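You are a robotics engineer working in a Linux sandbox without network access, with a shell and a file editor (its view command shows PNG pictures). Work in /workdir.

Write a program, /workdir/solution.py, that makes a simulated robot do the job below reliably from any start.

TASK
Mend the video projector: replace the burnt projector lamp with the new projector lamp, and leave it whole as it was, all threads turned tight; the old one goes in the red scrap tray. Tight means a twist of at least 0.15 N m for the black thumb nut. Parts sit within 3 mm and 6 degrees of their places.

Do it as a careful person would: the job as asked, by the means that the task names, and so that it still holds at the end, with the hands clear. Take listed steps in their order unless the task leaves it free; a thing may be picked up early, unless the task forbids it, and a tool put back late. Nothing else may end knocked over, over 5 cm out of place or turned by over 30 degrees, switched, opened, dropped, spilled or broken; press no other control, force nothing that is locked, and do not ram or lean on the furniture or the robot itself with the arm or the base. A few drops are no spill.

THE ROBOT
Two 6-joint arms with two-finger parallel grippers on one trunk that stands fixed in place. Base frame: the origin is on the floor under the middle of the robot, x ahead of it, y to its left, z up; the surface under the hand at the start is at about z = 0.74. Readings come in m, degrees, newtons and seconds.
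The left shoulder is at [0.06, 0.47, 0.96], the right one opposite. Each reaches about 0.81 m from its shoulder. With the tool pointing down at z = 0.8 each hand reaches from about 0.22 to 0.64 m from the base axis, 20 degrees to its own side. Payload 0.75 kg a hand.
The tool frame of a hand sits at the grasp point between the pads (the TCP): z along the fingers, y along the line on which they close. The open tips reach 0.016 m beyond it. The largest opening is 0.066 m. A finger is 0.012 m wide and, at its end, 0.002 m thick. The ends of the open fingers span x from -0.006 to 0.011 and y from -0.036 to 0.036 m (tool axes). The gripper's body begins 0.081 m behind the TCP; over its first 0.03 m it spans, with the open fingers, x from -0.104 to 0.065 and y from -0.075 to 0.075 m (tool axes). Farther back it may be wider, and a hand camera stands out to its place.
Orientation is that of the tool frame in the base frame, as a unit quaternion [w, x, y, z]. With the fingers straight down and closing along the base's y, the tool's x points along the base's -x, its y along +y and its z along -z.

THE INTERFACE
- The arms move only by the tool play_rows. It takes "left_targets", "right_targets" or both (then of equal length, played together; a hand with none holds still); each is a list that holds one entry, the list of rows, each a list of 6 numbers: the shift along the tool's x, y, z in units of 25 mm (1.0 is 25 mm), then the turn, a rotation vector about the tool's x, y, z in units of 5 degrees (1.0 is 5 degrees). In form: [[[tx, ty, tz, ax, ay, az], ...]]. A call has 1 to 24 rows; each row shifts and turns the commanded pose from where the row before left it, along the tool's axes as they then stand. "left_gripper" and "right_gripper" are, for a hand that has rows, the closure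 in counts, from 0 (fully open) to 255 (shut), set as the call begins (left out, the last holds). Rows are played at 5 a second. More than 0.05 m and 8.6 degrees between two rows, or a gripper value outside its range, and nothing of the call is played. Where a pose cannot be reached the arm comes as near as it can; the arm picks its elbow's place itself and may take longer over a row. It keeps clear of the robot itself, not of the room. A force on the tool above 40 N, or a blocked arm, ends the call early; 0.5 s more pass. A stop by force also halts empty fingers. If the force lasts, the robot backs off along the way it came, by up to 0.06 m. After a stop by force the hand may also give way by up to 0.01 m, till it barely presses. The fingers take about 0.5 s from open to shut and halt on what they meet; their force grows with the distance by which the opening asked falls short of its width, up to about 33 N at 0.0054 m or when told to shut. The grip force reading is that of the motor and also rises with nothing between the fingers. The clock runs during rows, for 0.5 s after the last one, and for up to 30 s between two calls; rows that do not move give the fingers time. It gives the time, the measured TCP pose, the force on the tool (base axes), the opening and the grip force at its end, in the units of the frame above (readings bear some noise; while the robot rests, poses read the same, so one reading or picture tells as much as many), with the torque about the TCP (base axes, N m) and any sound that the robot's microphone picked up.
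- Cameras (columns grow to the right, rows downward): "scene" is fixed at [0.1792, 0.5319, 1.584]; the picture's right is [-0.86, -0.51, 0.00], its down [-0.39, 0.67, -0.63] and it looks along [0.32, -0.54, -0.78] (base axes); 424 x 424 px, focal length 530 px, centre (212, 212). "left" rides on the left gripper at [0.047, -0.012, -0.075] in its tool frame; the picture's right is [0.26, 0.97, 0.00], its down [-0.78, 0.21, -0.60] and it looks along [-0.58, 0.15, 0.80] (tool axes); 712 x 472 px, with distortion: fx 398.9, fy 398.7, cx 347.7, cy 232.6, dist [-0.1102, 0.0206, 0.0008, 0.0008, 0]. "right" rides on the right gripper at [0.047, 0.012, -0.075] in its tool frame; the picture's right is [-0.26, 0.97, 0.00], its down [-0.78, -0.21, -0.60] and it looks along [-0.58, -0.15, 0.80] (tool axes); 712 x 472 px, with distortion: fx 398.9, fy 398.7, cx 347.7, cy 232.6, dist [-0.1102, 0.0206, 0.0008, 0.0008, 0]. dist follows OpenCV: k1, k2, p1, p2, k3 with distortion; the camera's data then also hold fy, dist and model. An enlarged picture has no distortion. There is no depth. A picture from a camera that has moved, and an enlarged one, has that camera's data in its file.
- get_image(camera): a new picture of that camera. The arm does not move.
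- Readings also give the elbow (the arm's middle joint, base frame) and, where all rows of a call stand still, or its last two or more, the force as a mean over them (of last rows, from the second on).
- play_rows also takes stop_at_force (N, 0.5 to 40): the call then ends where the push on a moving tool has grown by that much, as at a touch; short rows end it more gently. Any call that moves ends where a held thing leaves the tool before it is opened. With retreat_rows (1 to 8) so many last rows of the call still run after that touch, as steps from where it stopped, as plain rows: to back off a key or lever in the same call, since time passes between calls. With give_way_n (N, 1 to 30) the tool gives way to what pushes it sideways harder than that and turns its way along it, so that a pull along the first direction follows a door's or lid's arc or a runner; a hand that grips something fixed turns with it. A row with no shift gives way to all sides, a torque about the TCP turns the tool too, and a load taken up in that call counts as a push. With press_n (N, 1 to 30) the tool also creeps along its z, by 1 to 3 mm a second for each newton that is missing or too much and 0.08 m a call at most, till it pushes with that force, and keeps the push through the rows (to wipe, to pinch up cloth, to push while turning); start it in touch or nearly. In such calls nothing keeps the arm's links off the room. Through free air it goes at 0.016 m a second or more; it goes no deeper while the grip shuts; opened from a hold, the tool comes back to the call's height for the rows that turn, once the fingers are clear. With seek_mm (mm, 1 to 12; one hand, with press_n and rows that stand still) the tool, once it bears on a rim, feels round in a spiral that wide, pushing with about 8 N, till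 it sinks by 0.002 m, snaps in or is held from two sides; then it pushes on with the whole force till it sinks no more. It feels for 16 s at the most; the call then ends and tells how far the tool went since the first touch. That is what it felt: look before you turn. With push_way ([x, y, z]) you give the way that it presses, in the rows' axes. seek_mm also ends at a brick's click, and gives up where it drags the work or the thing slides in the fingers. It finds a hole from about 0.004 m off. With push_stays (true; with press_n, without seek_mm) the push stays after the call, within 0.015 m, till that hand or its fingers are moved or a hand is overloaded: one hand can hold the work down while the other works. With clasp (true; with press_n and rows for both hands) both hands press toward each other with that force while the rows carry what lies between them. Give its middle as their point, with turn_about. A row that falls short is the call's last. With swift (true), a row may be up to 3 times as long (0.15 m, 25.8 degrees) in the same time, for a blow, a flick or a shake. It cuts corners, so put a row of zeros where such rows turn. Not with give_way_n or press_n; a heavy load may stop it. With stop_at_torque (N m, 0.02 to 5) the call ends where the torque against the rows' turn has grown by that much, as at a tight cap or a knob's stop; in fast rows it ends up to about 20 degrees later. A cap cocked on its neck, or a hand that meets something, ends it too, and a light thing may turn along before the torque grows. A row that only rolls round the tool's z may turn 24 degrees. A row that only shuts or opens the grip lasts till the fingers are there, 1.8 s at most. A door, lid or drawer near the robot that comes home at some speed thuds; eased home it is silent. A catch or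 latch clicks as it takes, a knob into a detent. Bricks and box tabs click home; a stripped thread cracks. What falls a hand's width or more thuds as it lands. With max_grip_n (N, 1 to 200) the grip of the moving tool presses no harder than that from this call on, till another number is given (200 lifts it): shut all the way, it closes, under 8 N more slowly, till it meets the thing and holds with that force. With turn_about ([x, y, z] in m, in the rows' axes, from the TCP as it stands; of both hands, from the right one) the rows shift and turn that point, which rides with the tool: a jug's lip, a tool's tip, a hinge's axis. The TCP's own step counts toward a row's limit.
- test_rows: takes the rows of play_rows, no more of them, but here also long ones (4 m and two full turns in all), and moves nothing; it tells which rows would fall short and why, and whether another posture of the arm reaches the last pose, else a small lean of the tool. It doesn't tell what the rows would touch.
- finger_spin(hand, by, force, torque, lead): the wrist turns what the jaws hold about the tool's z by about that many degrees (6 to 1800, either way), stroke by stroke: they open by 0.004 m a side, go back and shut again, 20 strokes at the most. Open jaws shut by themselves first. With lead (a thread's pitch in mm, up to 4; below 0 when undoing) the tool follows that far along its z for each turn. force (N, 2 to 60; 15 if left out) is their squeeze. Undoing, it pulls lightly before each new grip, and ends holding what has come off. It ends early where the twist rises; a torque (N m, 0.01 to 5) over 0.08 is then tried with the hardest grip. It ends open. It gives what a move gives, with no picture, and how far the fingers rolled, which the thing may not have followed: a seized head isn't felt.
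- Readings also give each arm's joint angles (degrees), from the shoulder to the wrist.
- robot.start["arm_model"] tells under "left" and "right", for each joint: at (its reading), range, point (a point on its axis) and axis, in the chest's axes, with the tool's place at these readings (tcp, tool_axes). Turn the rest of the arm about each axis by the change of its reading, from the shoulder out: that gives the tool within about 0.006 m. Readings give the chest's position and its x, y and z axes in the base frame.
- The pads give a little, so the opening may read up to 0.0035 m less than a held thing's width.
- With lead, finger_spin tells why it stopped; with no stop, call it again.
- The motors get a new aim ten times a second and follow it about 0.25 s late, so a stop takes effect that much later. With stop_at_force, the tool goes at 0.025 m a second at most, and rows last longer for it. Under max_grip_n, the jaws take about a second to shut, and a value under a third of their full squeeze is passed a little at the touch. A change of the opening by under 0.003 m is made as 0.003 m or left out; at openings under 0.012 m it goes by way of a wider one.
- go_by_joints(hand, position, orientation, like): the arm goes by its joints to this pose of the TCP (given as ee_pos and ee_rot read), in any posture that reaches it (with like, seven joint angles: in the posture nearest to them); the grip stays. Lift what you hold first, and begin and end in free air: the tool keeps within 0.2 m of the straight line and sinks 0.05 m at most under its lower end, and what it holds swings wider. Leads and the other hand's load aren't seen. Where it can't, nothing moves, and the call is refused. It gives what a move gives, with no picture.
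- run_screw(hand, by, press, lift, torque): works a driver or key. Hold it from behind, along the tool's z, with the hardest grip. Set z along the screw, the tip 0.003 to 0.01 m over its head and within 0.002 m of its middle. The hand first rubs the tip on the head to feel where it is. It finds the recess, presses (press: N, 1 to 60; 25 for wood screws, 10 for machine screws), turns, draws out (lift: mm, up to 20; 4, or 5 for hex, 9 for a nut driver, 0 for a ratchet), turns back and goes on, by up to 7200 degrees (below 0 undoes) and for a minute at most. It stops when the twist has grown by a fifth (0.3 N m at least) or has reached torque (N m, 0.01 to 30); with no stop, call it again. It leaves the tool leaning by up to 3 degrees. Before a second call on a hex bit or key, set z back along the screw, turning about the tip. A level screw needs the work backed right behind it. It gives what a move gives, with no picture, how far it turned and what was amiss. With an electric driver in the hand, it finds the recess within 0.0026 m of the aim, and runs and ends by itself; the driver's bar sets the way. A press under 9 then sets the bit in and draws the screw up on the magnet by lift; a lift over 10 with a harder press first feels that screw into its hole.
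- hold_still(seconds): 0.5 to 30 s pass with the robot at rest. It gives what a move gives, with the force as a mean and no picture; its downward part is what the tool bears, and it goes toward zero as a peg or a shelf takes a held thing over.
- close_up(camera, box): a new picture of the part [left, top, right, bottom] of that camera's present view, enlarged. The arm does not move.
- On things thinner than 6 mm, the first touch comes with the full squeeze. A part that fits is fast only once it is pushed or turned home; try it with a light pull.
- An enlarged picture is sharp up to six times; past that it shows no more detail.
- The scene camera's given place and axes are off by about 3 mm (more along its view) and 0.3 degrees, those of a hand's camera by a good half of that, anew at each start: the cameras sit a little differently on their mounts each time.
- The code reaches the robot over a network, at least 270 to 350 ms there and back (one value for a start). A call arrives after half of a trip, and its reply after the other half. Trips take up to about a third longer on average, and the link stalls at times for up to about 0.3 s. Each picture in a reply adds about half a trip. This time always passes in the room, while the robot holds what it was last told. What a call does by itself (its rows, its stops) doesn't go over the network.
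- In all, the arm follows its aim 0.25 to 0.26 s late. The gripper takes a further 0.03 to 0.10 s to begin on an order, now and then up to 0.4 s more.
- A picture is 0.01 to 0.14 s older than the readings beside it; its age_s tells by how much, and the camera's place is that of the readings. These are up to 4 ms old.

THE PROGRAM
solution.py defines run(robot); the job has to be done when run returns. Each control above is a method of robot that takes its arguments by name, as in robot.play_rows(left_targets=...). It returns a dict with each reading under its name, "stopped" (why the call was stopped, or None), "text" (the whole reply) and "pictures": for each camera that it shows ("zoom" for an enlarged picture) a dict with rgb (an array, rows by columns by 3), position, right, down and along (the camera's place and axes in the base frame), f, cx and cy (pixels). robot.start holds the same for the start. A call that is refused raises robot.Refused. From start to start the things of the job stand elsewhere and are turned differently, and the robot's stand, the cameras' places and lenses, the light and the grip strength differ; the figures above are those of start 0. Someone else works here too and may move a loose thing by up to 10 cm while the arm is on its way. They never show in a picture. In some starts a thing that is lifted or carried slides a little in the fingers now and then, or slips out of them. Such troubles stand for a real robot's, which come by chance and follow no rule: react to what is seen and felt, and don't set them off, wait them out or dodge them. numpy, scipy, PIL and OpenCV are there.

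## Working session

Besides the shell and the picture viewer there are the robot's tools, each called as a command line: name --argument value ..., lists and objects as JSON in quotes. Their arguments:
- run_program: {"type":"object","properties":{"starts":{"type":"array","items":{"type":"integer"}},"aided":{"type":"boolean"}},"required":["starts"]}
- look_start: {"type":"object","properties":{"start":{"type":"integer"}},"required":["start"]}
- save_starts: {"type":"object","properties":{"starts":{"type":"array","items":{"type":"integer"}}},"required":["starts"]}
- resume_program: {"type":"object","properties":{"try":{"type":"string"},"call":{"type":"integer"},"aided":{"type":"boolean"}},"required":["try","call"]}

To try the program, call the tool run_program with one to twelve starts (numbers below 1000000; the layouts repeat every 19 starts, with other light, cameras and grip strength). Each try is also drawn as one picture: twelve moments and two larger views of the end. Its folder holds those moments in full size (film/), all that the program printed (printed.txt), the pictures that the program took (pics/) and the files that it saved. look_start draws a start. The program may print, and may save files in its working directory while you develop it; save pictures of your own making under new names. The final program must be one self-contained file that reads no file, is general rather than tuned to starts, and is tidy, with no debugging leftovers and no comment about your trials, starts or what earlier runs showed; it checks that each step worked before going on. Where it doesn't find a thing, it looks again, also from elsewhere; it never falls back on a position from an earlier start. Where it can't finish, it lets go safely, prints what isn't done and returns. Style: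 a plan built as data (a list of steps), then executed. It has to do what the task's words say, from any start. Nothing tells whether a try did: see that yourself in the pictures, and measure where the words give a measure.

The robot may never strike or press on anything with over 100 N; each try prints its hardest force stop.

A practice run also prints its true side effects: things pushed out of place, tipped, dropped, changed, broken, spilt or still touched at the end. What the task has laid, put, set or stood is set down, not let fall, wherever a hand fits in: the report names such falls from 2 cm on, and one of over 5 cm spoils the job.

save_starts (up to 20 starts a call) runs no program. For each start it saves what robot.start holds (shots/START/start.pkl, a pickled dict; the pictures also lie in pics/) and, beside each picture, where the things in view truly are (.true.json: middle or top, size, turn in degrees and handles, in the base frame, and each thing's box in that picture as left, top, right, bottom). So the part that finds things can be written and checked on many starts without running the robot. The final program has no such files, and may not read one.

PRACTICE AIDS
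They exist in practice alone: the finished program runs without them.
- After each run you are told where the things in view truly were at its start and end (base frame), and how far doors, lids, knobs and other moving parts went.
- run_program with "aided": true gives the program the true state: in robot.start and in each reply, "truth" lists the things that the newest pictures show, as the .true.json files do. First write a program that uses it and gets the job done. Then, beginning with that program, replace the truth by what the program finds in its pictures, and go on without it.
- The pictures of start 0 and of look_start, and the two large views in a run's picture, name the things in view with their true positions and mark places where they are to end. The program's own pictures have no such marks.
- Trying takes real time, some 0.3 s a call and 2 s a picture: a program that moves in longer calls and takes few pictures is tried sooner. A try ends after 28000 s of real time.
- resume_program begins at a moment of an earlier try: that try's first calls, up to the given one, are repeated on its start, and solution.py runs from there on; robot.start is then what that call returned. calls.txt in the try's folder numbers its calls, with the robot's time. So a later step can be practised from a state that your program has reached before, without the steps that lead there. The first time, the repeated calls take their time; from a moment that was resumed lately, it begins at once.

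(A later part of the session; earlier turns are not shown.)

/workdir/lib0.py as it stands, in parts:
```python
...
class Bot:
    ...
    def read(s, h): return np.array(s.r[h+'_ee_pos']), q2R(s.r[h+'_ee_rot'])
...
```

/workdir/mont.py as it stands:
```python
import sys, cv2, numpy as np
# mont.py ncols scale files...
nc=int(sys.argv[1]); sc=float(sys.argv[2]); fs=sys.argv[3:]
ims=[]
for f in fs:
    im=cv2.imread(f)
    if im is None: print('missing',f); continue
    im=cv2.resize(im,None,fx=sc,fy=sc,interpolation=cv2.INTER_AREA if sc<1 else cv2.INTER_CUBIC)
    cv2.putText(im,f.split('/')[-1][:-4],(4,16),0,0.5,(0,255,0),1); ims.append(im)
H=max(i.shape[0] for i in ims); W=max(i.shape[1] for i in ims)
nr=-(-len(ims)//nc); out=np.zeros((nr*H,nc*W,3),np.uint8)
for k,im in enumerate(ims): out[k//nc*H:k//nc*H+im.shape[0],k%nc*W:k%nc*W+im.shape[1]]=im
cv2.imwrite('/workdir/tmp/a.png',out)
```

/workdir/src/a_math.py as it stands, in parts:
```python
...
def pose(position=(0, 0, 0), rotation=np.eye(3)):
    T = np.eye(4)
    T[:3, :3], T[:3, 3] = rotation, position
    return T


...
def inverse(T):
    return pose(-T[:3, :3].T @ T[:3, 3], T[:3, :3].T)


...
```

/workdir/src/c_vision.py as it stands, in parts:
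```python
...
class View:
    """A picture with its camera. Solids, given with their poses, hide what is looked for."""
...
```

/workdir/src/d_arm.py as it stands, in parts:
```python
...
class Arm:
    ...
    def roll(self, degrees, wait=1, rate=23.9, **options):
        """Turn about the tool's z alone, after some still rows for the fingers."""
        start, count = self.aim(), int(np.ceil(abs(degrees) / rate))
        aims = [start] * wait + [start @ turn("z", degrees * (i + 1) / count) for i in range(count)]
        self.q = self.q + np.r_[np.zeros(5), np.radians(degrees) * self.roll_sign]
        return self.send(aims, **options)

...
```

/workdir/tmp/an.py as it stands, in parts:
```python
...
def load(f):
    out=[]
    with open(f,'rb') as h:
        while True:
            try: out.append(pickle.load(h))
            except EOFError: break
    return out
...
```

run_program --starts '[0,3,5,9,18,6]'

```text
start 0: the program ran to its end; ended at 545 s after 251 calls; force stops 1, the hardest at 48 N; side effects: pj cover is still touched; picture: runs/017_start0/film.png
truly, at the start (base frame, m): new projector lamp middle [0.446, 0.273, 0.786], turned 65.0 degrees; grey lamp cover middle [0.447, -0.035, 0.848], turned -90.0 degrees; black thumb nut middle [0.447, 0.021, 0.858], turned -90.0 degrees; black thumb nut middle [0.447, -0.091, 0.858], turned -90.0 degrees; red scrap tray top [0.497, -0.225, 0.756], turned 90.0 degrees; video projector middle [0.439, 0.02, 0.807], turned -90.0 degrees; blue screen spray middle [0.272, -0.34, 0.795], turned -90.0 degrees; red scrap tray middle [0.497, -0.225, 0.766], turned -90.0 degrees; yellow swab tube middle [0.268, -0.398, 0.78], turned -90.0 degrees; green polish jar middle [0.272, 0.362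, 0.769], turned -90.0 degrees; blue job board middle [0.507, 0.01, 0.746], turned -90.0 degrees; purple screen cloth middle [0.413, -0.4, 0.759], its own corners [[0.345, -0.31, 0.759], [0.418, -0.392, 0.741], [0.466, -0.446, 0.741], [0.441, -0.297, 0.74]], 24% lying open; red screen brush middle [0.268, 0.422, 0.785], turned -90.0 degrees; orange dust blower middle [0.582, -0.355, 0.792], turned -90.0 degrees; projector leaflet middle [0.682, 0.01, 0.885], turned -90.0 degrees
truly, at the end (base frame, m): orange retaining bar middle [0.446, -0.036, 0.839], turned -90.0 degrees; grey lamp cover middle [0.445, -0.038, 0.87], turned -90.0 degrees; black thumb nut middle [0.261, 0.125, 0.759], turned 49.0 degrees; black thumb nut middle [0.267, -0.199, 0.759], turned -31.0 degrees; video projector middle [0.438, 0.019, 0.807], turned -90.0 degrees; blue job board middle [0.507, 0.01, 0.746], turned -90.0 degrees; red scrap tray middle [0.497, -0.225, 0.766], turned -90.0 degrees; projector leaflet middle [0.682, 0.01, 0.885], turned -90.0 degrees; screen care caddy middle [0.452, 0.435, 0.755], turned -90.0 degrees; orange dust blower middle [0.582, -0.355, 0.792], turned -90.0 degrees; blue screen spray middle [0.272, -0.34, 0.795], turned -90.0 degrees; purple screen cloth middle [0.413, -0.4, 0.759], its own corners [[0.345, -0.31, 0.759], [0.418, -0.392, 0.741], [0.466, -0.446, 0.741], [0.441, -0.297, 0.74]], 24% lying open; yellow swab tube middle [0.268, -0.398, 0.78], turned -90.0 degrees; caddy leaflet middle [0.697, 0.54, 0.873], turned -90.0 degrees
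3 undo ['left nut'] the fingers have lost the left nut
5 lay_aside ['cover'] there is no room to lay the cover down
5 lay_aside ['cover'] there is no room to lay the cover down
5 lay_aside ['cover'] there is no room to lay the cover down

start 3: the program ran to its end; ended at 348 s after 155 calls; force stops 2, the hardest at 41 N; side effects: pj cover is still touched; picture: runs/017_start3/film.png
truly, at the start (base frame, m): new projector lamp middle [0.457, 0.156, 0.786], turned -14.0 degrees; grey lamp cover middle [0.447, -0.135, 0.848], turned -90.0 degrees; black thumb nut middle [0.447, -0.079, 0.858], turned -90.0 degrees; black thumb nut middle [0.447, -0.191, 0.858], turned -90.0 degrees; red scrap tray top [0.497, -0.325, 0.756], turned 90.0 degrees; video projector middle [0.439, -0.08, 0.807], turned -90.0 degrees; red scrap tray middle [0.497, -0.325, 0.766], turned -90.0 degrees; green polish jar middle [0.272, 0.262, 0.769], turned -90.0 degrees; blue screen spray middle [0.272, -0.44, 0.795], turned -90.0 degrees; red screen brush middle [0.268, 0.322, 0.785], turned -90.0 degrees; blue job board middle [0.507, -0.09, 0.746], turned -90.0 degrees; yellow swab tube middle [0.268, -0.498, 0.78], turned -90.0 degrees; purple screen cloth middle [0.413, -0.5, 0.759], its own corners [[0.345, -0.41, 0.759], [0.418, -0.492, 0.741], [0.466, -0.546, 0.741], [0.441, -0.397, 0.74]], 24% lying open; projector leaflet middle [0.682, -0.09, 0.885], turned -90.0 degrees; orange dust blower middle [0.582, -0.455, 0.792], turned -90.0 degrees
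truly, at the end (base frame, m): new projector lamp middle [0.457, 0.156, 0.786], turned -14.0 degrees; orange retaining bar middle [0.438, -0.139, 0.839], turned -92.0 degrees; grey lamp cover middle [0.436, -0.141, 0.875], turned -92.0 degrees; black thumb nut middle [0.357, -0.3, 0.759], turned -84.0 degrees; black thumb nut middle [0.266, -0.3, 0.759], turned -26.0 degrees; red scrap tray top [0.497, -0.325, 0.756], turned 90.0 degrees; video projector middle [0.433, -0.084, 0.807], turned -92.0 degrees; blue job board middle [0.507, -0.09, 0.746], turned -90.0 degrees; red scrap tray middle [0.497, -0.325, 0.766], turned -90.0 degrees; projector leaflet middle [0.682, -0.09, 0.885], turned -90.0 degrees; grey replacement remote middle [0.337, 0.555, 0.749], turned 2.0 degrees; green polish jar middle [0.272, 0.262, 0.769], turned -90.0 degrees; screen care caddy middle [0.452, 0.335, 0.755], turned -90.0 degrees; orange dust blower middle [0.582, -0.455, 0.792], turned -90.0 degrees; purple screen cloth middle [0.413, -0.5, 0.759], its own corners [[0.345, -0.41, 0.759], [0.418, -0.492, 0.741], [0.466, -0.546, 0.741], [0.441, -0.397, 0.74]], 24% lying open; caddy leaflet middle [0.697, 0.44, 0.873], turned -90.0 degrees
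5 lay_aside ['cover'] there is no room to lay the cover down
5 lay_aside ['cover'] there is no room to lay the cover down
5 lay_aside ['cover'] there is no room to lay the cover down

start 5: the program ran to its end; ended at 404 s after 202 calls; force stops 2, the hardest at 47 N; side effects: pj cover is still touched; picture: runs/017_start5/film.png
truly, at the start (base frame, m): new projector lamp middle [0.438, 0.373, 0.786], turned -9.0 degrees; grey lamp cover middle [0.447, 0.065, 0.848], turned -90.0 degrees; black thumb nut middle [0.447, 0.121, 0.858], turned -90.0 degrees; black thumb nut middle [0.447, 0.009, 0.858], turned -90.0 degrees; red scrap tray top [0.497, -0.125, 0.756], turned 90.0 degrees; video projector middle [0.439, 0.12, 0.807], turned -90.0 degrees; blue screen spray middle [0.272, -0.24, 0.795], turned -90.0 degrees; red scrap tray middle [0.497, -0.125, 0.766], turned -90.0 degrees; yellow swab tube middle [0.268, -0.298, 0.78], turned -90.0 degrees; green polish jar middle [0.272, 0.462, 0.769], turned -90.0 degrees; blue job board middle [0.507, 0.11, 0.746], turned -90.0 degrees; purple screen cloth middle [0.413, -0.3, 0.759], its own corners [[0.345, -0.21, 0.759], [0.418, -0.292, 0.741], [0.466, -0.346, 0.741], [0.441, -0.197, 0.74]], 24% lying open; red screen brush middle [0.268, 0.522, 0.785], turned -90.0 degrees; orange dust blower middle [0.582, -0.255, 0.792], turned -90.0 degrees; projector leaflet middle [0.682, 0.11, 0.885], turned -90.0 degrees; screen care caddy middle [0.452, 0.535, 0.755], turned -90.0 degrees
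truly, at the end (base frame, m): new projector lamp middle [0.438, 0.373, 0.786], turned -9.0 degrees; orange retaining bar middle [0.445, 0.065, 0.839], turned -91.0 degrees; grey lamp cover middle [0.444, 0.065, 0.879], turned -91.0 degrees; black thumb nut middle [0.269, 0.141, 0.759], turned -31.0 degrees; black thumb nut middle [0.269, 0.233, 0.759], turned -76.0 degrees; burnt projector lamp middle [0.445, 0.065, 0.812], turned -91.0 degrees; red scrap tray top [0.497, -0.125, 0.756], turned 90.0 degrees; video projector middle [0.437, 0.12, 0.807], turned -91.0 degrees; blue job board middle [0.507, 0.11, 0.746], turned -90.0 degrees; projector leaflet middle [0.682, 0.11, 0.885], turned -90.0 degrees; red scrap tray middle [0.497, -0.125, 0.766], turned -90.0 degrees; yellow swab tube middle [0.268, -0.298, 0.78], turned -90.0 degrees; purple screen cloth middle [0.413, -0.3, 0.759], its own corners [[0.345, -0.21, 0.759], [0.418, -0.292, 0.741], [0.466, -0.346, 0.741], [0.441, -0.197, 0.74]], 24% lying open; blue screen spray middle [0.272, -0.24, 0.795], turned -90.0 degrees; orange dust blower middle [0.582, -0.255, 0.792], turned -90.0 degrees
5 lay_aside ['cover'] there is no room to lay the cover down
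5 lay_aside ['cover'] there is no room to lay the cover down
5 lay_aside ['cover'] there is no room to lay the cover down

start 9: the program ran to its end; ended at 408 s after 200 calls; force stops 1, the hardest at 40 N; side effects: pj cover is still touched; picture: runs/017_start9/film.png
truly, at the start (base frame, m): new projector lamp middle [0.435, 0.315, 0.786], turned -26.0 degrees; grey lamp cover middle [0.447, 0.015, 0.848], turned -90.0 degrees; black thumb nut middle [0.447, 0.071, 0.858], turned -90.0 degrees; black thumb nut middle [0.447, -0.041, 0.858], turned -90.0 degrees; red scrap tray top [0.497, -0.175, 0.756], turned 90.0 degrees; blue screen spray middle [0.272, -0.29, 0.795], turned -90.0 degrees; video projector middle [0.439, 0.07, 0.807], turned -90.0 degrees; red scrap tray middle [0.497, -0.175, 0.766], turned -90.0 degrees; yellow swab tube middle [0.268, -0.348, 0.78], turned -90.0 degrees; purple screen cloth middle [0.413, -0.35, 0.759], its own corners [[0.345, -0.26, 0.759], [0.418, -0.342, 0.741], [0.466, -0.396, 0.741], [0.441, -0.247, 0.74]], 24% lying open; blue job board middle [0.507, 0.06, 0.746], turned -90.0 degrees; red screen brush middle [0.268, 0.472, 0.785], turned -90.0 degrees; orange dust blower middle [0.582, -0.305, 0.792], turned -90.0 degrees; projector leaflet middle [0.682, 0.06, 0.885], turned -90.0 degrees; screen care caddy middle [0.452, 0.485, 0.755], turned -90.0 degrees
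truly, at the end (base frame, m): new projector lamp middle [0.435, 0.315, 0.786], turned -26.0 degrees; grey lamp cover middle [0.447, 0.017, 0.874], turned -89.0 degrees; black thumb nut middle [0.265, 0.178, 0.759], turned -80.0 degrees; black thumb nut middle [0.27, -0.147, 0.759], turned -61.0 degrees; red scrap tray top [0.497, -0.175, 0.756], turned 90.0 degrees; video projector middle [0.439, 0.07, 0.807], turned -90.0 degrees; blue job board middle [0.507, 0.06, 0.746], turned -90.0 degrees; projector leaflet middle [0.682, 0.06, 0.885], turned -90.0 degrees; red scrap tray middle [0.497, -0.175, 0.766], turned -90.0 degrees; yellow swab tube middle [0.268, -0.348, 0.78], turned -90.0 degrees; blue screen spray middle [0.272, -0.29, 0.795], turned -90.0 degrees; purple screen cloth middle [0.413, -0.35, 0.759], its own corners [[0.345, -0.26, 0.759], [0.418, -0.342, 0.741], [0.466, -0.396, 0.741], [0.441, -0.247, 0.74]], 24% lying open; orange dust blower middle [0.582, -0.305, 0.792], turned -90.0 degrees; green polish jar middle [0.272, 0.412, 0.769], turned -90.0 degrees
5 lay_aside ['cover'] there is no room to lay the cover down
5 lay_aside ['cover'] there is no room to lay the cover down
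5 lay_aside ['cover'] there is no room to lay the cover down

start 18: the program ran to its end; ended at 319 s after 160 calls; force stops 1, the hardest at 43 N; side effects: none; picture: runs/017_start18/film.png
truly, at the start (base frame, m): new projector lamp middle [0.508, 0.206, 0.786], turned 22.0 degrees; grey lamp cover middle [0.497, -0.085, 0.848], turned -90.0 degrees; black thumb nut middle [0.497, -0.029, 0.858], turned -90.0 degrees; black thumb nut middle [0.497, -0.141, 0.858], turned -90.0 degrees; red scrap tray top [0.547, -0.275, 0.756], turned 90.0 degrees; video projector middle [0.489, -0.03, 0.807], turned -90.0 degrees; blue screen spray middle [0.322, -0.39, 0.795], turned -90.0 degrees; red scrap tray middle [0.547, -0.275, 0.766], turned -90.0 degrees; blue job board middle [0.557, -0.04, 0.746], turned -90.0 degrees; yellow swab tube middle [0.318, -0.448, 0.78], turned -90.0 degrees; purple screen cloth middle [0.463, -0.45, 0.759], its own corners [[0.395, -0.36, 0.759], [0.468, -0.442, 0.741], [0.516, -0.496, 0.741], [0.491, -0.347, 0.74]], 24% lying open; green polish jar middle [0.322, 0.312, 0.769], turned -90.0 degrees; red screen brush middle [0.318, 0.372, 0.785], turned -90.0 degrees; orange dust blower middle [0.632, -0.405, 0.792], turned -90.0 degrees; projector leaflet middle [0.732, -0.04, 0.885], turned -90.0 degrees
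truly, at the end (base frame, m): new projector lamp middle [0.508, 0.206, 0.786], turned 22.0 degrees; grey lamp cover middle [0.497, -0.085, 0.848], turned -90.0 degrees; black thumb nut middle [0.497, -0.029, 0.862], turned -119.0 degrees; black thumb nut middle [0.32, -0.251, 0.759], turned -23.0 degrees; video projector middle [0.489, -0.03, 0.807], turned -90.0 degrees; blue job board middle [0.557, -0.04, 0.746], turned -90.0 degrees; projector leaflet middle [0.732, -0.04, 0.885], turned -90.0 degrees; red scrap tray middle [0.547, -0.275, 0.766], turned -90.0 degrees; screen care caddy middle [0.502, 0.385, 0.755], turned -90.0 degrees; blue screen spray middle [0.322, -0.39, 0.795], turned -90.0 degrees; orange dust blower middle [0.632, -0.405, 0.792], turned -90.0 degrees
3 undo ['left nut'] the fingers don't get down at the left nut
3 undo ['left nut'] the fingers have lost the left nut
3 undo ['left nut'] the fingers have lost the left nut

start 6: the program ran to its end; ended at 198 s after 94 calls; force stops 0; side effects: none; picture: runs/017_start6/film.png
truly, at the start (base frame, m): new projector lamp middle [0.593, 0.176, 0.786], turned -108.0 degrees; grey lamp cover middle [0.497, -0.135, 0.848], turned -90.0 degrees; black thumb nut middle [0.497, -0.079, 0.858], turned -90.0 degrees; black thumb nut middle [0.497, -0.191, 0.858], turned -90.0 degrees; red scrap tray top [0.547, -0.325, 0.756], turned 90.0 degrees; video projector middle [0.489, -0.08, 0.807], turned -90.0 degrees; green polish jar middle [0.322, 0.262, 0.769], turned -90.0 degrees; red screen brush middle [0.318, 0.322, 0.785], turned -90.0 degrees; blue job board middle [0.557, -0.09, 0.746], turned -90.0 degrees; blue screen spray middle [0.322, -0.44, 0.795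], turned -90.0 degrees; screen care caddy middle [0.502, 0.335, 0.755], turned -90.0 degrees; yellow swab tube middle [0.318, -0.498, 0.78], turned -90.0 degrees; projector leaflet middle [0.732, -0.09, 0.885], turned -90.0 degrees; red scrap tray middle [0.547, -0.325, 0.766], turned -90.0 degrees
truly, at the end (base frame, m): new projector lamp middle [0.593, 0.176, 0.786], turned -109.0 degrees; grey lamp cover middle [0.5, -0.138, 0.848], turned -89.0 degrees; black thumb nut middle [0.499, -0.082, 0.858], turned -89.0 degrees; black thumb nut middle [0.501, -0.194, 0.864], turned -44.0 degrees; red scrap tray top [0.547, -0.325, 0.756], turned 90.0 degrees; video projector middle [0.491, -0.083, 0.807], turned -89.0 degrees; blue job board middle [0.557, -0.09, 0.746], turned -90.0 degrees; red scrap tray middle [0.547, -0.325, 0.766], turned -90.0 degrees; projector leaflet middle [0.732, -0.09, 0.885], turned -90.0 degrees; green polish jar middle [0.322, 0.262, 0.769], turned -90.0 degrees; grey replacement remote middle [0.387, 0.555, 0.749], turned 2.0 degrees; orange dust blower middle [0.632, -0.455, 0.792], turned -90.0 degrees; screen care caddy middle [0.502, 0.335, 0.755], turned -90.0 degrees; blue screen spray middle [0.322, -0.44, 0.795], turned -90.0 degrees; purple screen cloth middle [0.463, -0.5, 0.759], its own corners [[0.395, -0.41, 0.759], [0.468, -0.492, 0.741], [0.516, -0.546, 0.741], [0.491, -0.397, 0.74]], 24% lying open; red tape gun middle [0.461, 0.66, 0.769], turned 0.0 degrees
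1 undo ['right nut'] the fingers have lost the right nut
1 undo ['right nut'] the fingers have lost the right nut
1 undo ['right nut'] the fingers don't get down at the right nut
```

```bash
cd /workdir; cat runs/017_start0/log.txt | cut -c1-200
```

```text
   0.0 ===== 0 survey []
  10.2 v002 sight l new lamp 0.08/18 0.09/8 FAIL err [0.0 0.0 0.0][0.0 0.0 0.0] moved [0.0 0.0] 0.0
  13.9 v003 sight l new lamp 0.10/21 0.81/170 OK err [ 0.0  0.0 -1.0][ 4.3 -0.5  0.0] moved [-34.6  21.8] 156.1
  19.9 v004 sight r tray 0.62/77 0.65/80 OK err [ 0.0  0.0 -3.2][ 2.2 -1.6 -0.0] moved [  7.7 -12.2] 0.8
  19.9 ===== 1 undo ['right nut']
  19.9   grip right nut ('right', 0, 0)
  23.4 v005 sight r cover 0.56/151 0.76/208 OK err [-4.4 11.8  1.2][ 2.9 -1.2 -0.6] moved [0.0 0.0] -0.0
  25.3 v006 sight r cover 0.79/209 0.80/211 OK err [-4.4 11.8  1.3][ 2.8 -1.3 -0.6] moved [-0.2 -0.3] 0.0
  35.2   sink 3 [-0.6 -0.6 -1.3][-0.6  0.3 -0.2] F [3.4, 2.4, 1.5]
  35.2 v007 sight r cover 0.82/141 0.82/140 OK err [-4.4 11.8  0.9][ 2.8 -1.0 -0.6] moved [-3.6 -0.2] 0.2
  40.0   settle True 3 [-0.8 -0.6 -2.4][ 0.1  0.9 -0.1]
  45.3   stroke -326 [-2.6 -0.1 -2.6][-0.2  1.0 -0.9] w 0.0225 M -0.06
  49.6 v008 sight r cover 0.81/133 0.76/125 OK err [-4.4 11.8  1.0][ 2.8 -1.2 -0.6] moved [-0.8 -0.2] -0.1
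  52.8   settle True 2 [-0.8 -0.6 -2.4][-0.3  0.6 -0.0]
  58.1   stroke -326 [ 1.2  1.2 -2.4][ 0.2 -0.4 -1.1] w 0.0225 M -0.06
  62.7 v009 sight r cover 0.75/124 0.82/136 OK err [-4.4 11.8  1.2][ 2.8 -1.0 -0.6] moved [ 0.1 -0.3] -0.1
  64.8   settle True 1 [-0.7 -0.6 -2.4][-0.3  0.4 -0.3]
  70.2   stroke -326 [-1.2  0.4 -2.6][-0.3  0.2 -0.6] w 0.0232 M -0.09
  75.0 v010 sight r cover 0.79/126 0.81/129 OK err [-4.4 11.8  0.9][ 2.8 -1.0 -0.6] moved [-0.1 -0.1] 0.0
  79.7   settle True 3 [ 1.0  0.7 -1.6][-0.0 -0.4  0.3]
  85.2   stroke -326 [-0.4  0.8 -1.4][0.1 0.1 0.1] w 0.024 M -0.1
  90.0 v011 sight r cover 0.84/148 0.84/148 OK err [-4.4 11.8  1.5][ 2.6 -0.9 -0.6] moved [ 0.1 -0.0] 0.1
  93.4   settle True 2 [-0.5  0.3 -0.5][-0.2 -0.0 -0.4]
  98.6   stroke -326 [-1.8  0.2 -0.2][-0.2  0.2 -1.5] w 0.0238 M -0.07
 103.3 v012 sight r cover 0.87/151 0.85/148 OK err [-4.4 11.8  2.0][ 2.2 -1.0 -0.6] moved [-0.5 -0.6] -0.2
 109.3   stroke -326 [-0.2  1.1  0.3][-0.4 -0.1 -1.6] w 0.0225 M -0.06
 114.0 v013 sight r cover 0.80/137 0.83/142 OK err [-4.4 11.8  2.0][ 2.0 -1.1 -0.6] moved [-0.1 -0.2] 0.0
 120.1   stroke -326 [-1.0  1.4  0.8][-0.7 -0.1 -1.4] w 0.0225 M -0.05
 124.7 v014 sight r cover 0.86/152 0.88/154 OK err [-4.4 11.8  2.0][ 2.0 -1.0 -0.6] moved [-0.0  0.0] -0.0
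 128.2   settle True 2 [-0.8 -0.6 -1.9][-0.6  0.2 -0.0]
 133.3   stroke -326 [-0.8  0.5 -0.1][-0.7 -0.1 -0.3] w 0.0225 M -0.09
 139.0 ===== 2 lay_aside ['right nut']
 139.0   grip right nut ('right', 0, 0)
 144.9 v015 sight r cover 0.76/204 0.76/204 OK err [-4.4 11.8  1.3][ 2.9 -1.2 -0.6] moved [3.6 0.5] -0.3
 152.9   sink 3 [-1.5 -1.4 -2.3][-0.4  0.4  0.3] F [-3.8, -4.1, -0.2]
 157.2 v016 load right nut 0.59/33 OK change [-2.6 -2.9 -4.3][ 1.6 -3.3  0.1]
 157.2   spot right nut [-180.0 -165.0]
 163.7 v017 load right nut 0.66/37 OK change [ 1.7 -0.2  1.6][-0.0  2.9  0.0]
 167.2   settle True 2 [-0.7 -1.0  2.5][-0.9 -0.3 -0.1]
 176.9   sink 6 [0.4 0.2 0.4][-0.7 -0.7  0.0] F [-6.3, -7.3, 23.6]
 182.1 ===== 3 undo ['left nut']
 182.1   grip left nut ('left', 3, 0)
 194.3 v018 sight l cover 0.82/199 0.82/199 OK err [ 4.4  5.1 -5.8][ 3.9 -2.0 -0.3] moved [ 0.0 -0.0] -0.0
 196.2 v019 sight l cover 0.84/219 0.84/220 OK err [ 4.4  5.1 -6.2][ 3.8 -2.0 -0.3] moved [ 0.1 -0.3] -0.2
 207.1   settle True 4 [-0.1  1.0  3.2][0.2 0.0 0.3]
 211.0   sink 2 [-0.4  0.2  0.9][-0.0 -0.0  0.4] F [9.3, -10.3, -0.3]
 211.0 v020 sight l cover 0.73/170 0.72/164 OK err [ 4.4  5.1 -5.8][ 4.4 -1.9 -0.3] moved [-2.9 -0.5] 0.6
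 218.4   settle True 5 [0.4 0.8 0.4][-0.0 -0.3  0.3]
 223.6   stroke -327 [ 3.0  3.4 -0.7][ 0.4 -0.6 -0.1] w 0.0225 M -0.08
 227.9 v021 sight l cover 0.70/160 0.78/178 OK err [ 4.4  5.1 -5.7][ 4.4 -2.0 -0.3] moved [ 7.2 -0.3] 0.0
 235.1   settle True 5 [-0.9  0.2 -1.9][0.2 0.1 0.0]
 240.5   stroke -326 [-2.1 -0.8 -0.5][ 0.0 -0.1 -0.5] w 0.0222 M -0.04
 244.8 v022 sight l cover 0.81/190 0.79/185 OK err [ 4.4  5.1 -6.1][ 4.4 -1.8 -0.3] moved [0.2 0.3] 0.0
 252.4   settle True 5 [-0.5  0.7  0.4][-0.2  0.2 -0.0]
 257.5   stroke -326 [-1.9 -1.6 -0.6][-0.2  0.1 -1.4] w 0.0225 M -0.03
 261.8 v023 sight l cover 0.76/174 0.74/168 OK err [ 4.4  5.1 -6.0][ 4.3 -1.7 -0.3] moved [-0.2 -0.1] 0.1
 265.5   settle True 2 [0.4 0.1 2.0][ 0.1 -0.3  0.2]
 271.0   stroke -326 [-1.1 -3.2  1.9][-0.3 -0.8 -0.7] w 0.0225 M -0.1
 275.4 v024 sight l cover 0.77/183 0.78/186 OK err [ 4.4  5.1 -5.8][ 4.3 -1.8 -0.3] moved [-0.0  0.1] -0.2
 282.9   settle True 5 [-0.5 -0.6  0.0][-0.6  0.3 -0.1]
 288.2   stroke -326 [-1.5 -2.4 -4.0][-0.5 -0.1 -0.7] w 0.0225 M -0.12
 292.5 v025 sight l cover 0.81/185 0.82/187 OK err [ 4.4  5.1 -5.8][ 4.4 -1.8 -0.3] moved [ 0.2 -0.3] 0.1
 296.0   settle True 2 [-0.1  0.8  1.2][ 0.2 -0.1  0.1]
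 301.4   stroke -326 [-1.2 -2.3  0.5][-0.1 -0.0 -0.5] w 0.0225 M -0.09
 305.9 v026 sight l cover 0.82/194 0.81/192 OK err [ 4.4  5.1 -5.9][ 4.3 -1.8 -0.3] moved [-0.1  0.3] -0.1
 309.2   settle True 2 [-1.1 -0.0 -1.0][-0.3  0.8 -0.5]
 314.5   stroke -326 [-1.7 -0.9 -1.2][-0.0  0.7 -1.5] w 0.0225 M -0.05
 319.1 v027 sight l cover 0.78/181 0.78/182 OK err [ 4.4  5.1 -5.9][ 4.4 -1.8 -0.3] moved [-0.2  0.1] 0.1
 327.9   settle False 6 [ 1.0 -4.2  8.4][-1.1 -0.7 -0.6]
 339.2 TROUBLE the fingers have lost the left nut
 339.2   grip left nut ('left', 6, 0)
 345.0 v028 sight l cover 0.78/207 0.80/213 OK err [ 4.4  5.1 -6.7][ 3.8 -2.0 -0.3] moved [-4.2  1.3] -0.3
 358.8   sink 5 [-0.3  0.6 -2.4][-0.7  0.4 -0.3] F [-2.1, 2.5, 1.0]
 358.8 v029 sight l cover 0.76/176 0.81/186 OK err [ 4.4  5.1 -5.9][ 4.4 -1.8 -0.3] moved [ 4.8 -1.0] 0.6
 365.4   settle True 4 [-0.4 -0.5  1.3][-0.2  0.2  0.0]
 370.8   stroke -327 [-2.0 -0.5  1.3][ 0.2  0.3 -0.3] w 0.0222 M -0.05
 375.1 v030 sight l cover 0.81/191 0.81/193 OK err [ 4.4  5.1 -6.0][ 4.4 -1.8 -0.3] moved [-0.2 -0.1] -0.1
 382.7   settle True 5 [-0.1  0.9 -2.5][ 0.2  0.3 -0.0]
 387.9   stroke -326 [-2.3 -1.5 -0.6][ 0.1  0.2 -1.1] w 0.0225 M -0.03
 392.2 v031 sight l cover 0.78/189 0.78/188 OK err [ 4.4  5.1 -6.4][ 4.3 -1.8 -0.3] moved [ 0.2 -0.2] -0.0
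 395.8   settle True 2 [ 0.4 -1.4  0.0][-0.3 -0.3 -0.0]
 401.1   stroke -326 [-1.4 -2.7  0.9][-0.3 -0.3 -0.5] w 0.0225 M -0.04
 405.5 v032 sight l cover 0.73/184 0.74/186 OK err [ 4.4  5.1 -6.4][ 4.3 -1.8 -0.3] moved [-0.4  0.4] -0.0
 410.2   settle True 3 [-1.1  0.6 -1.9][0.2 0.1 0.0]
 415.5   stroke -326 [-2.7  0.8 -1.0][ 0.1  0.6 -0.9] w 0.0238 M -0.1
 419.8 v033 sight l cover 0.80/190 0.80/189 OK err [ 4.4  5.1 -6.3][ 4.3 -1.7 -0.3] moved [ 0.4 -0.7] 0.1
 421.9   settle True 1 [-0.8  1.1 -2.3][-0.0  0.3 -0.0]
 427.2   stroke -326 [-2.2 -0.7 -1.2][-0.2  0.3 -0.9] w 0.0225 M -0.09
 431.6 v034 sight l cover 0.80/194 0.82/199 OK err [ 4.4  5.1 -6.1][ 4.3 -1.8 -0.3] moved [-0.3  0.5] -0.0
 437.4   stroke -326 [-0.9 -2.9  1.0][-0.6 -0.3 -1.5] w 0.0222 M -0.06
 441.7 v035 sight l cover 0.85/202 0.83/197 OK err [ 4.4  5.1 -6.1][ 4.4 -1.8 -0.3] moved [ 0.1 -0.2] 0.0
 443.9   settle True 1 [-0.0  0.9  2.2][ 0.1  0.1 -0.4]
 449.6   stroke -326 [-1.6 -2.0  1.9][ 0.1 -0.2 -1.6] w 0.0225 M -0.02
 453.9 v036 sight l cover 0.81/196 0.83/200 OK err [ 4.4  5.1 -5.9][ 4.3 -1.8 -0.3] moved [-0.2 -0.1] -0.1
 459.9   stroke -326 [-1.2 -1.8  1.9][ 0.1 -0.3 -1.6] w 0.0225 M -0.05
 465.1 ===== 4 lay_aside ['left nut']
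 465.1   grip left nut ('left', 6, 0)
 471.0 v037 sight l cover 0.81/211 0.80/208 OK err [ 4.4  5.1 -6.3][ 3.9 -2.0 -0.3] moved [-4.1  1.1] -0.5
 477.0   settle True 2 [-0.4  0.9 -3.9][0.4 0.3 0.3]
 483.3   sink 4 [ 0.2 -0.4  0.3][-0.1 -0.4  0.1] F [8.5, -8.2, 0.5]
 487.7 v038 load left nut 0.66/29 OK change [ 0.5 -0.5 -0.3][ 0.3  0.8 -0.0]
 487.7   spot left nut [-180.0  165.0]
 493.0 v039 load left nut 0.68/30 OK change [ 0.6  0.0 -0.0][-0.3  0.5  0.0]
 497.7   settle True 3 [-0.2  2.0 -0.6][ 0.5  0.5 -0.0]
 514.0   sink 11 [ 0.6 -4.0 -6.2][-0.2 -0.0 -0.4] F [-7.7, 13.1, 37.3]
 515.2   !! play_rows stopped in row 2 (left hand): the force on the tool passed its limit at 48 N (the readings are from after the stop); the commanded pose is now the measured one [] 
 518.6 ===== 5 lay_aside ['cover']
 518.6   grip cover ('right', 9, 0)
 530.0 v040 sight r cover 0.79/260 0.80/265 OK err [-4.4 11.8  1.6][ 2.7 -1.1 -0.6] moved [ 0.5 -1.9] -0.3
 534.0   settle True 1 [-1.0  1.0 -3.8][-0.2  0.4 -0.3]
 540.2   sink 4 [-0.8  0.7  2.4][ 0.1 -0.1  0.0] F [-1.3, -2.0, 0.8]
 544.4 v041 load cover 0.65/143 OK change [ 2.2 -2.8  1.9][ 0.4  0.4 -0.1]
 544.4 TROUBLE there is no room to lay the cover down
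 544.4 TROUBLE there is no room to lay the cover down
 544.4 TROUBLE there is no room to lay the cover down
```

```bash
cd /workdir && cat runs/017_start6/log.txt | cut -c1-170; sed -n '/===== 3/,$p' runs/017_start18/log.txt | cut -c1-170; head -20 runs/017_start6/calls.txt | cut -c1-200
```

```text
   0.0 ===== 0 survey []
  10.3 v002 sight l new lamp 0.14/31 0.72/159 OK err [0.0 0.0 5.6][ 3.2 -2.3  0.0] moved [56.2 34.2] -17.9
  17.9 v003 sight r tray 0.60/74 0.62/77 OK err [ 0.0  0.0 -6.1][-0.9 -2.0 -0.0] moved [-1.3 -6.8] -1.0
  17.9 ===== 1 undo ['right nut']
  17.9   grip right nut ('right', 0, 0)
  21.5 v004 sight r cover 0.59/152 0.59/154 OK err [ 4.3  7.0 -1.5][-0.2 -2.5  1.2] moved [0.0 0.0] -0.0
  23.5 v005 sight r cover 0.60/148 0.60/148 OK err [ 4.3  7.0 -1.6][-0.3 -2.5  1.2] moved [-0.2  0.1] 0.0
  30.0   settle True 1 [ 0.4 -1.7 -3.4][-0.4  0.5 -0.4]
  35.2   sink 3 [-0.7 -0.9 -0.8][0.2 0.4 0.0] F [1.2, 0.8, 2.1]
  35.2 v006 sight r cover 0.65/117 0.68/117 OK err [ 4.3  7.0 -1.5][-0.5 -2.1  1.2] moved [-0.5  3.6] -0.2
  43.7   settle False 6 [-0.4 -0.1 -2.5][-0.3  0.0 -0.1]
  48.8   stroke -326 [ 2.8 -4.2 -2.0][-0.7  0.0 -1.1] w 0.0239 M -0.08
  53.0 v007 sight r cover 0.61/120 0.63/125 OK err [ 4.3  7.0 -1.5][-0.5 -2.1  1.2] moved [ 0.8 -0.6] -0.1
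  56.5   settle True 2 [-0.2 -0.1 -1.8][-0.9 -0.1 -0.2]
  61.8   stroke -326 [ 1.7 -3.6 -1.8][-1.1  0.1 -1.2] w 0.0239 M -0.08
  66.5 v008 sight r cover 0.62/120 0.63/123 OK err [ 4.3  7.0 -1.6][-0.5 -2.2  1.2] moved [-0.3  0.0] -0.1
  72.7   stroke -326 [ 3.3 -3.5 -2.3][-0.8 -0.3 -1.0] w 0.0239 M -0.08
  77.0 v009 sight r cover 0.62/120 0.63/122 OK err [ 4.3  7.0 -1.7][-0.5 -2.2  1.2] moved [-0.3 -0.1] -0.1
  79.2   settle True 1 [ 0.5 -0.3 -2.5][-0.8  0.2 -0.4]
  84.4   stroke -326 [ 3.2 -3.5 -2.6][-0.9 -0.2 -1.7] w 0.0224 M -0.09
  89.6 v010 sight r cover 0.61/120 0.62/122 OK err [ 4.3  7.0 -1.5][-0.5 -2.1  1.2] moved [-0.2  0.3] -0.1
  95.5   settle True 4 [-0.4 -0.7 -1.4][ 0.0 -0.0 -0.1]
 101.0   stroke -326 [ 1.6 -4.0 -1.4][ 0.1  0.1 -0.4] w 0.0222 M -0.09
 106.2 v011 sight r cover 0.58/112 0.70/126 OK err [ 4.3  7.0 -1.5][-0.5 -2.1  1.2] moved [ 6.2 -0.2] -0.1
 112.3   settle True 4 [-0.2  0.8  0.5][-0.0 -0.1 -0.0]
 117.5   stroke -326 [ 1.0 -2.4 -2.3][-0.1  0.0 -0.9] w 0.0222 M -0.09
 122.2 v012 sight r cover 0.73/137 0.69/129 OK err [ 4.3  7.0 -1.5][-0.5 -2.1  1.2] moved [-0.1  0.1] -0.0
 130.8   settle False 6 [ 2.7  0.9 -0.9][ 0.3 -0.6 -0.1]
 136.3   stroke -326 [ 9.9 -4.2  2.4][ 0.6 -1.5 -1.5] w 0.0215 M -0.05
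 140.6 v013 sight r cover 0.64/142 0.68/151 OK err [ 4.3  7.0 -1.3][-0.5 -2.2  1.2] moved [ 4.3 -2.8] 1.5
 145.4   settle True 3 [0.5 0.5 1.9][ 0.1 -0.1  0.2]
 149.0   !! play_rows stopped in row 9 (right hand): the held thing left the tool; the commanded pose is now the measured one [] 
 154.1 TROUBLE the fingers have lost the right nut
 154.1   grip right nut ('right', 0, 0)
 157.7 v014 sight r cover 0.55/145 0.55/145 OK err [ 4.3  7.0 -1.2][-0.3 -2.3  1.2] moved [-7.6 -3.3] -0.0
 164.8   settle True 1 [-0.6 -0.5 -1.7][ 0.7  0.5 -0.2]
 169.7   sink 3 [-1.8 -0.5 -0.7][0.7 0.4 0.0] F [-4.4, -2.1, 1.1]
 169.7 v015 sight r cover 0.61/116 0.70/122 OK err [ 4.3  7.0 -1.6][-0.6 -2.0  1.2] moved [7.3 3.6] 0.0
 173.4   settle True 2 [ 0.0  1.6 -0.1][ 0.2 -0.1  0.0]
 177.4   !! play_rows stopped in row 11 (right hand): the held thing left the tool; the commanded pose is now the measured one [] 
 182.5 TROUBLE the fingers have lost the right nut
 182.5   grip right nut ('right', 0, 0)
 184.7 v016 sight r cover 0.59/152 0.59/151 OK err [ 4.3  7.0 -1.6][-0.2 -2.3  1.2] moved [-7.3 -3.6] 0.1
 192.6   settle True 2 [-1.6 -0.1 -0.6][-0.2  0.3 -0.4]
 194.4   sink 1 [ 3.2  3.4 16.6][ 0.5 -1.1  0.1] F [0.6, 0.9, 1.9]
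 197.8 TROUBLE the fingers don't get down at the right nut
 178.5 ===== 3 undo ['left nut']
 178.5   grip left nut ('right', 15, 0)
 185.1 v017 sight r cover 0.81/160 0.80/157 OK err [-1.1 -4.2 -2.2][ 0.9 -0.7 -3.8] moved [-0.5 -0.9] -0.0
 195.2   settle True 4 [-1.7 -0.5 -2.7][-0.2  0.5 -0.0]
 201.5   sink 4 [-0.1  1.3  5.8][ 0.8 -0.4 -0.1] F [3.6, 4.9, 1.8]
 205.0 TROUBLE the fingers don't get down at the left nut
 205.0   grip left nut ('right', 15, 0)
 211.7 v018 sight r cover 0.77/127 0.77/127 OK err [-1.1 -4.2 -1.9][ 1.0 -0.7 -3.8] moved [ 0.2 -0.4] -0.0
 219.2   settle True 2 [0.6 0.4 3.2][ 0.4 -0.3 -0.4]
 222.7   sink 2 [0.2 0.2 0.5][-0.1  0.3  0.1] F [0.2, 0.5, 2.3]
 222.7 v019 sight r cover 0.80/132 0.83/137 OK err [-1.1 -4.2 -2.9][ 0.9  0.3 -3.8] moved [1.4 2.1] 0.0
 231.0   settle False 6 [-3.5  1.7 -3.3][-0.1  0.3  0.2]
 236.1   stroke -326 [-0.2 -1.1 -0.9][ 0.0  0.4 -0.9] w 0.0227 M -0.09
 240.3 v020 sight r cover 0.82/141 0.79/137 OK err [-1.1 -4.2 -3.0][ 0.9  0.3 -3.8] moved [-0.2 -0.1] 0.0
 244.9   !! play_rows stopped in row 14 (right hand): the held thing left the tool; the commanded pose is now the measured one [] 
 249.8 TROUBLE the fingers have lost the left nut
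 249.8   grip left nut ('right', 15, 0)
 251.4 v021 sight r cover 0.81/83 0.80/82 OK err [-1.1 -4.2 -1.5][ 1.0 -0.5 -3.8] moved [-1.3 -1.9] -0.0
 258.8   settle True 2 [-0.2 -1.3 -2.3][-0.4  0.3 -0.5]
 263.7   sink 3 [0.2 0.1 1.1][ 0.2  0.2 -0.1] F [1.2, 2.3, 2.4]
 263.7 v022 sight r cover 0.83/140 0.78/131 OK err [-1.1 -4.2 -3.1][ 0.8  0.1 -3.8] moved [1.3 1.9] -0.0
 266.9   settle True 2 [ 0.6  0.6 -0.9][ 0.6  0.3 -0.1]
 272.2   stroke -326 [ 0.6 -0.6 -2.5][ 0.7  0.9 -0.5] w 0.0229 M -0.06
 276.5 v023 sight r cover 0.74/128 0.78/135 OK err [-1.1 -4.2 -3.0][ 0.9  0.2 -3.8] moved [ 0.1 -0.1] -0.0
 282.2   stroke -326 [ 2.0  0.2 -3.6][ 1.0  0.7 -0.8] w 0.0231 M -0.08
 286.2 v024 sight r cover 0.76/133 0.77/134 OK err [-1.1 -4.2 -3.0][ 0.8  0.2 -3.8] moved [-0.0  0.2] 0.1
 294.2   settle False 6 [-1.2 -1.9 -2.6][-0.5  0.4  0.1]
 299.4   stroke -326 [-0.2 -1.6  2.0][ 0.2  0.2 -0.2] w 0.0224 M -0.09
 303.8 v025 sight r cover 0.84/153 0.85/155 OK err [-1.1 -4.2 -2.9][ 0.9  0.1 -3.8] moved [-0.1 -0.1] -0.1
 309.5   settle True 4 [-1.5  0.1  1.5][-0.0  0.0  0.2]
 313.7   !! play_rows stopped in row 11 (right hand): the held thing left the tool; the commanded pose is now the measured one [] 
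 318.7 TROUBLE the fingers have lost the left nut
1 2.1 s play_rows
2 5.5 s play_rows
3 5.9 s get_image
4 10.3 s play_rows
5 10.7 s get_image
6 15.6 s play_rows
7 17.9 s play_rows
8 18.3 s get_image
9 21.5 s play_rows
10 21.9 s get_image
11 23.5 s play_rows
12 23.9 s get_image
13 26.8 s play_rows
14 28.6 s play_rows
15 30.0 s play_rows
16 31.9 s play_rows
17 33.6 s play_rows
18 35.2 s play_rows
19 35.5 s get_image
20 37.2 s play_rows
```

```bash
cd /workdir && python3 mont.py 2 1 runs/017_start6/v010.jpg runs/017_start6/v011.jpg runs/017_start6/v014.jpg runs/017_start6/v015.jpg
```

```text
(no output)
```

View /workdir/tmp/a.png

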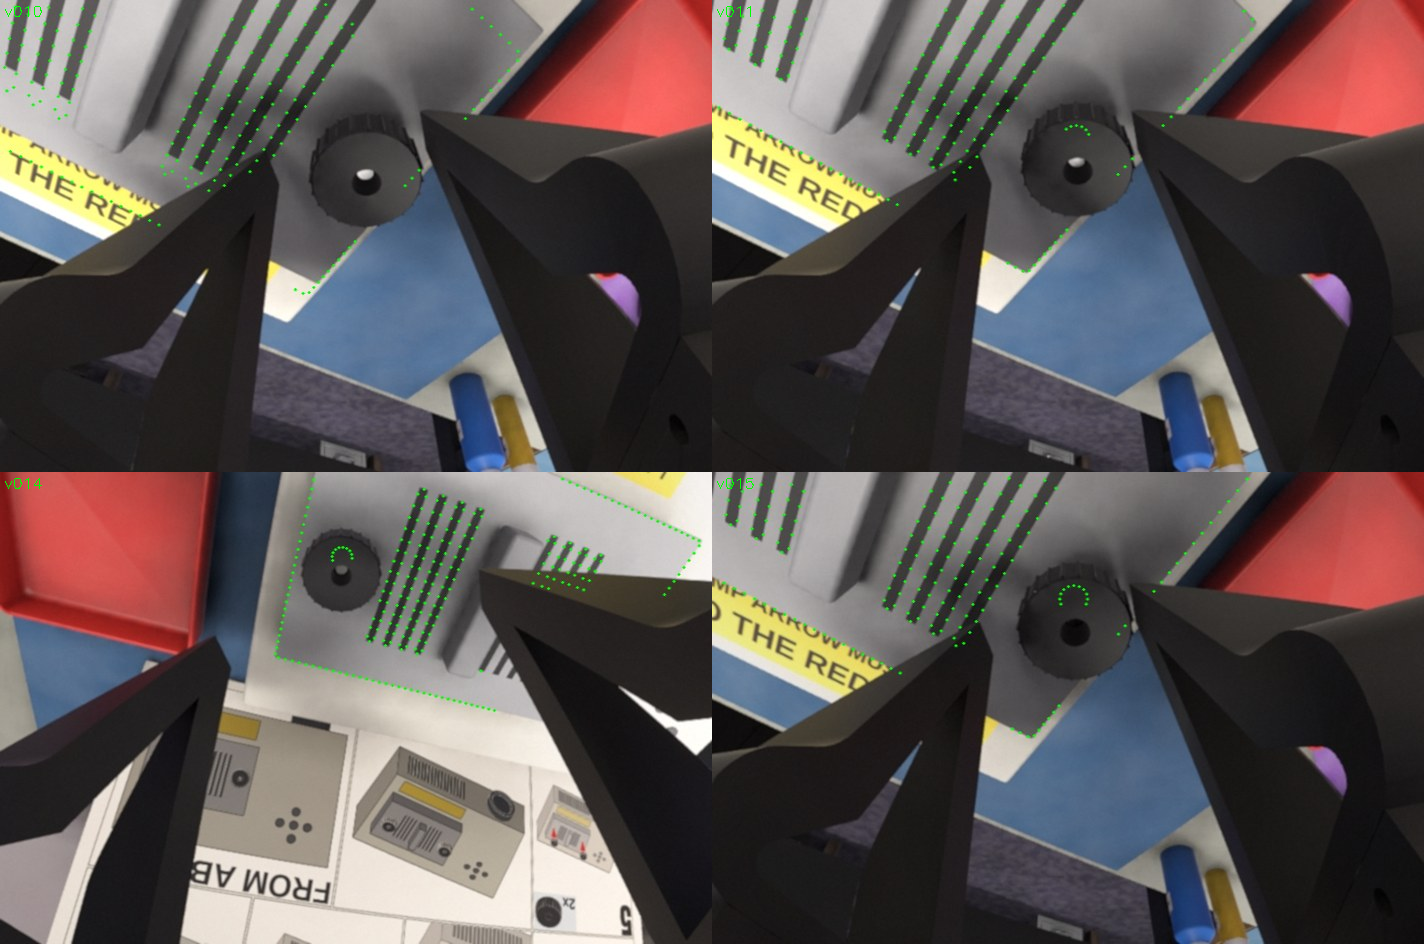

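save_starts --starts '[1000,1001,1002,1003,1004,1005,1006,1007,1008,1009,1010,1011,1012,1013,1014,1015,1016,1017,1018,1019]'

```text
shots/1000: start.pkl, pics/000_scene.true.json, pics/000_right.true.json, pics/000_left.true.json
shots/1001: start.pkl, pics/000_scene.true.json, pics/000_right.true.json, pics/000_left.true.json
shots/1002: start.pkl, pics/000_scene.true.json, pics/000_right.true.json, pics/000_left.true.json
shots/1003: start.pkl, pics/000_scene.true.json, pics/000_right.true.json, pics/000_left.true.json
shots/1004: start.pkl, pics/000_scene.true.json, pics/000_right.true.json, pics/000_left.true.json
shots/1005: start.pkl, pics/000_scene.true.json, pics/000_right.true.json, pics/000_left.true.json
shots/1006: start.pkl, pics/000_scene.true.json, pics/000_right.true.json, pics/000_left.true.json
shots/1007: start.pkl, pics/000_scene.true.json, pics/000_right.true.json, pics/000_left.true.json
shots/1008: start.pkl, pics/000_scene.true.json, pics/000_right.true.json, pics/000_left.true.json
shots/1009: start.pkl, pics/000_scene.true.json, pics/000_right.true.json, pics/000_left.true.json
shots/1010: start.pkl, pics/000_scene.true.json, pics/000_right.true.json, pics/000_left.true.json
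shots/1011: start.pkl, pics/000_scene.true.json, pics/000_right.true.json, pics/000_left.true.json
shots/1012: start.pkl, pics/000_scene.true.json, pics/000_right.true.json, pics/000_left.true.json
shots/1013: start.pkl, pics/000_scene.true.json, pics/000_right.true.json, pics/000_left.true.json
shots/1014: start.pkl, pics/000_scene.true.json, pics/000_right.true.json, pics/000_left.true.json
shots/1015: start.pkl, pics/000_scene.true.json, pics/000_right.true.json, pics/000_left.true.json
shots/1016: start.pkl, pics/000_scene.true.json, pics/000_right.true.json, pics/000_left.true.json
shots/1017: start.pkl, pics/000_scene.true.json, pics/000_right.true.json, pics/000_left.true.json
shots/1018: start.pkl, pics/000_scene.true.json, pics/000_right.true.json, pics/000_left.true.json
shots/1019: start.pkl, pics/000_scene.true.json, pics/000_right.true.json, pics/000_left.true.json
```

```bash
cd /workdir && cat > dv4.py <<'E'
import sys,pickle,json,glob,os
exec(''.join(open(f'/workdir/src/{f}.py').read() for f in ('a_math','b_shapes','c_vision','d_arm','e_things','f_job')))
np.set_printoptions(precision=2, suppress=True, linewidth=200, floatmode="fixed")
def ld(f):
    d=pickle.load(open(f,'rb')); d['pic']['rgb']=cv2.imdecode(d['pic']['rgb'],1); return d
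def reading(st,side): return pose(st[side+'_ee_pos'], Rotation.from_quat(np.roll(st[side+'_ee_rot'],-1)).as_matrix())
def toolview(pic,st,side): return View(pic,inverse(reading(st,side)))
def gam(im,g=0.5): return (255*(im/255.)**g).astype(np.uint8)
E
cat > tmp/p2.py <<'E'
exec(open('/workdir/dv4.py').read())
ims=[]
for f in ('runs/017_start0/v006.pkl','runs/017_start0/v007.pkl','runs/017_start0/v019.pkl','runs/017_start0/v041.pkl'):
    d=ld(f); v=toolview(d['pic'],d['state'],d['camera']); print(d['camera'],d['state'][d['camera']+'_grip_width'],v.eye*1e3,v.pose[:3,2],v.focal)
    ims.append(gam(d['pic']['rgb'][:,:,::-1]))
cv2.imwrite('tmp/a.png',np.vstack([np.hstack(ims[:2]),np.hstack(ims[2:])]))
E
python3 tmp/p2.py
```

```text
right 0.066 [ 47.19  10.63 -75.32] [-0.58 -0.15  0.80] [398.90 398.70]
right 0.038 [ 46.63  14.04 -75.15] [-0.58 -0.15  0.80] [398.90 398.70]
left 0.066 [ 47.21 -12.12 -77.60] [-0.58  0.15  0.80] [398.90 398.70]
right 0.011 [ 46.14  11.54 -75.24] [-0.58 -0.15  0.80] [398.90 398.70]
```

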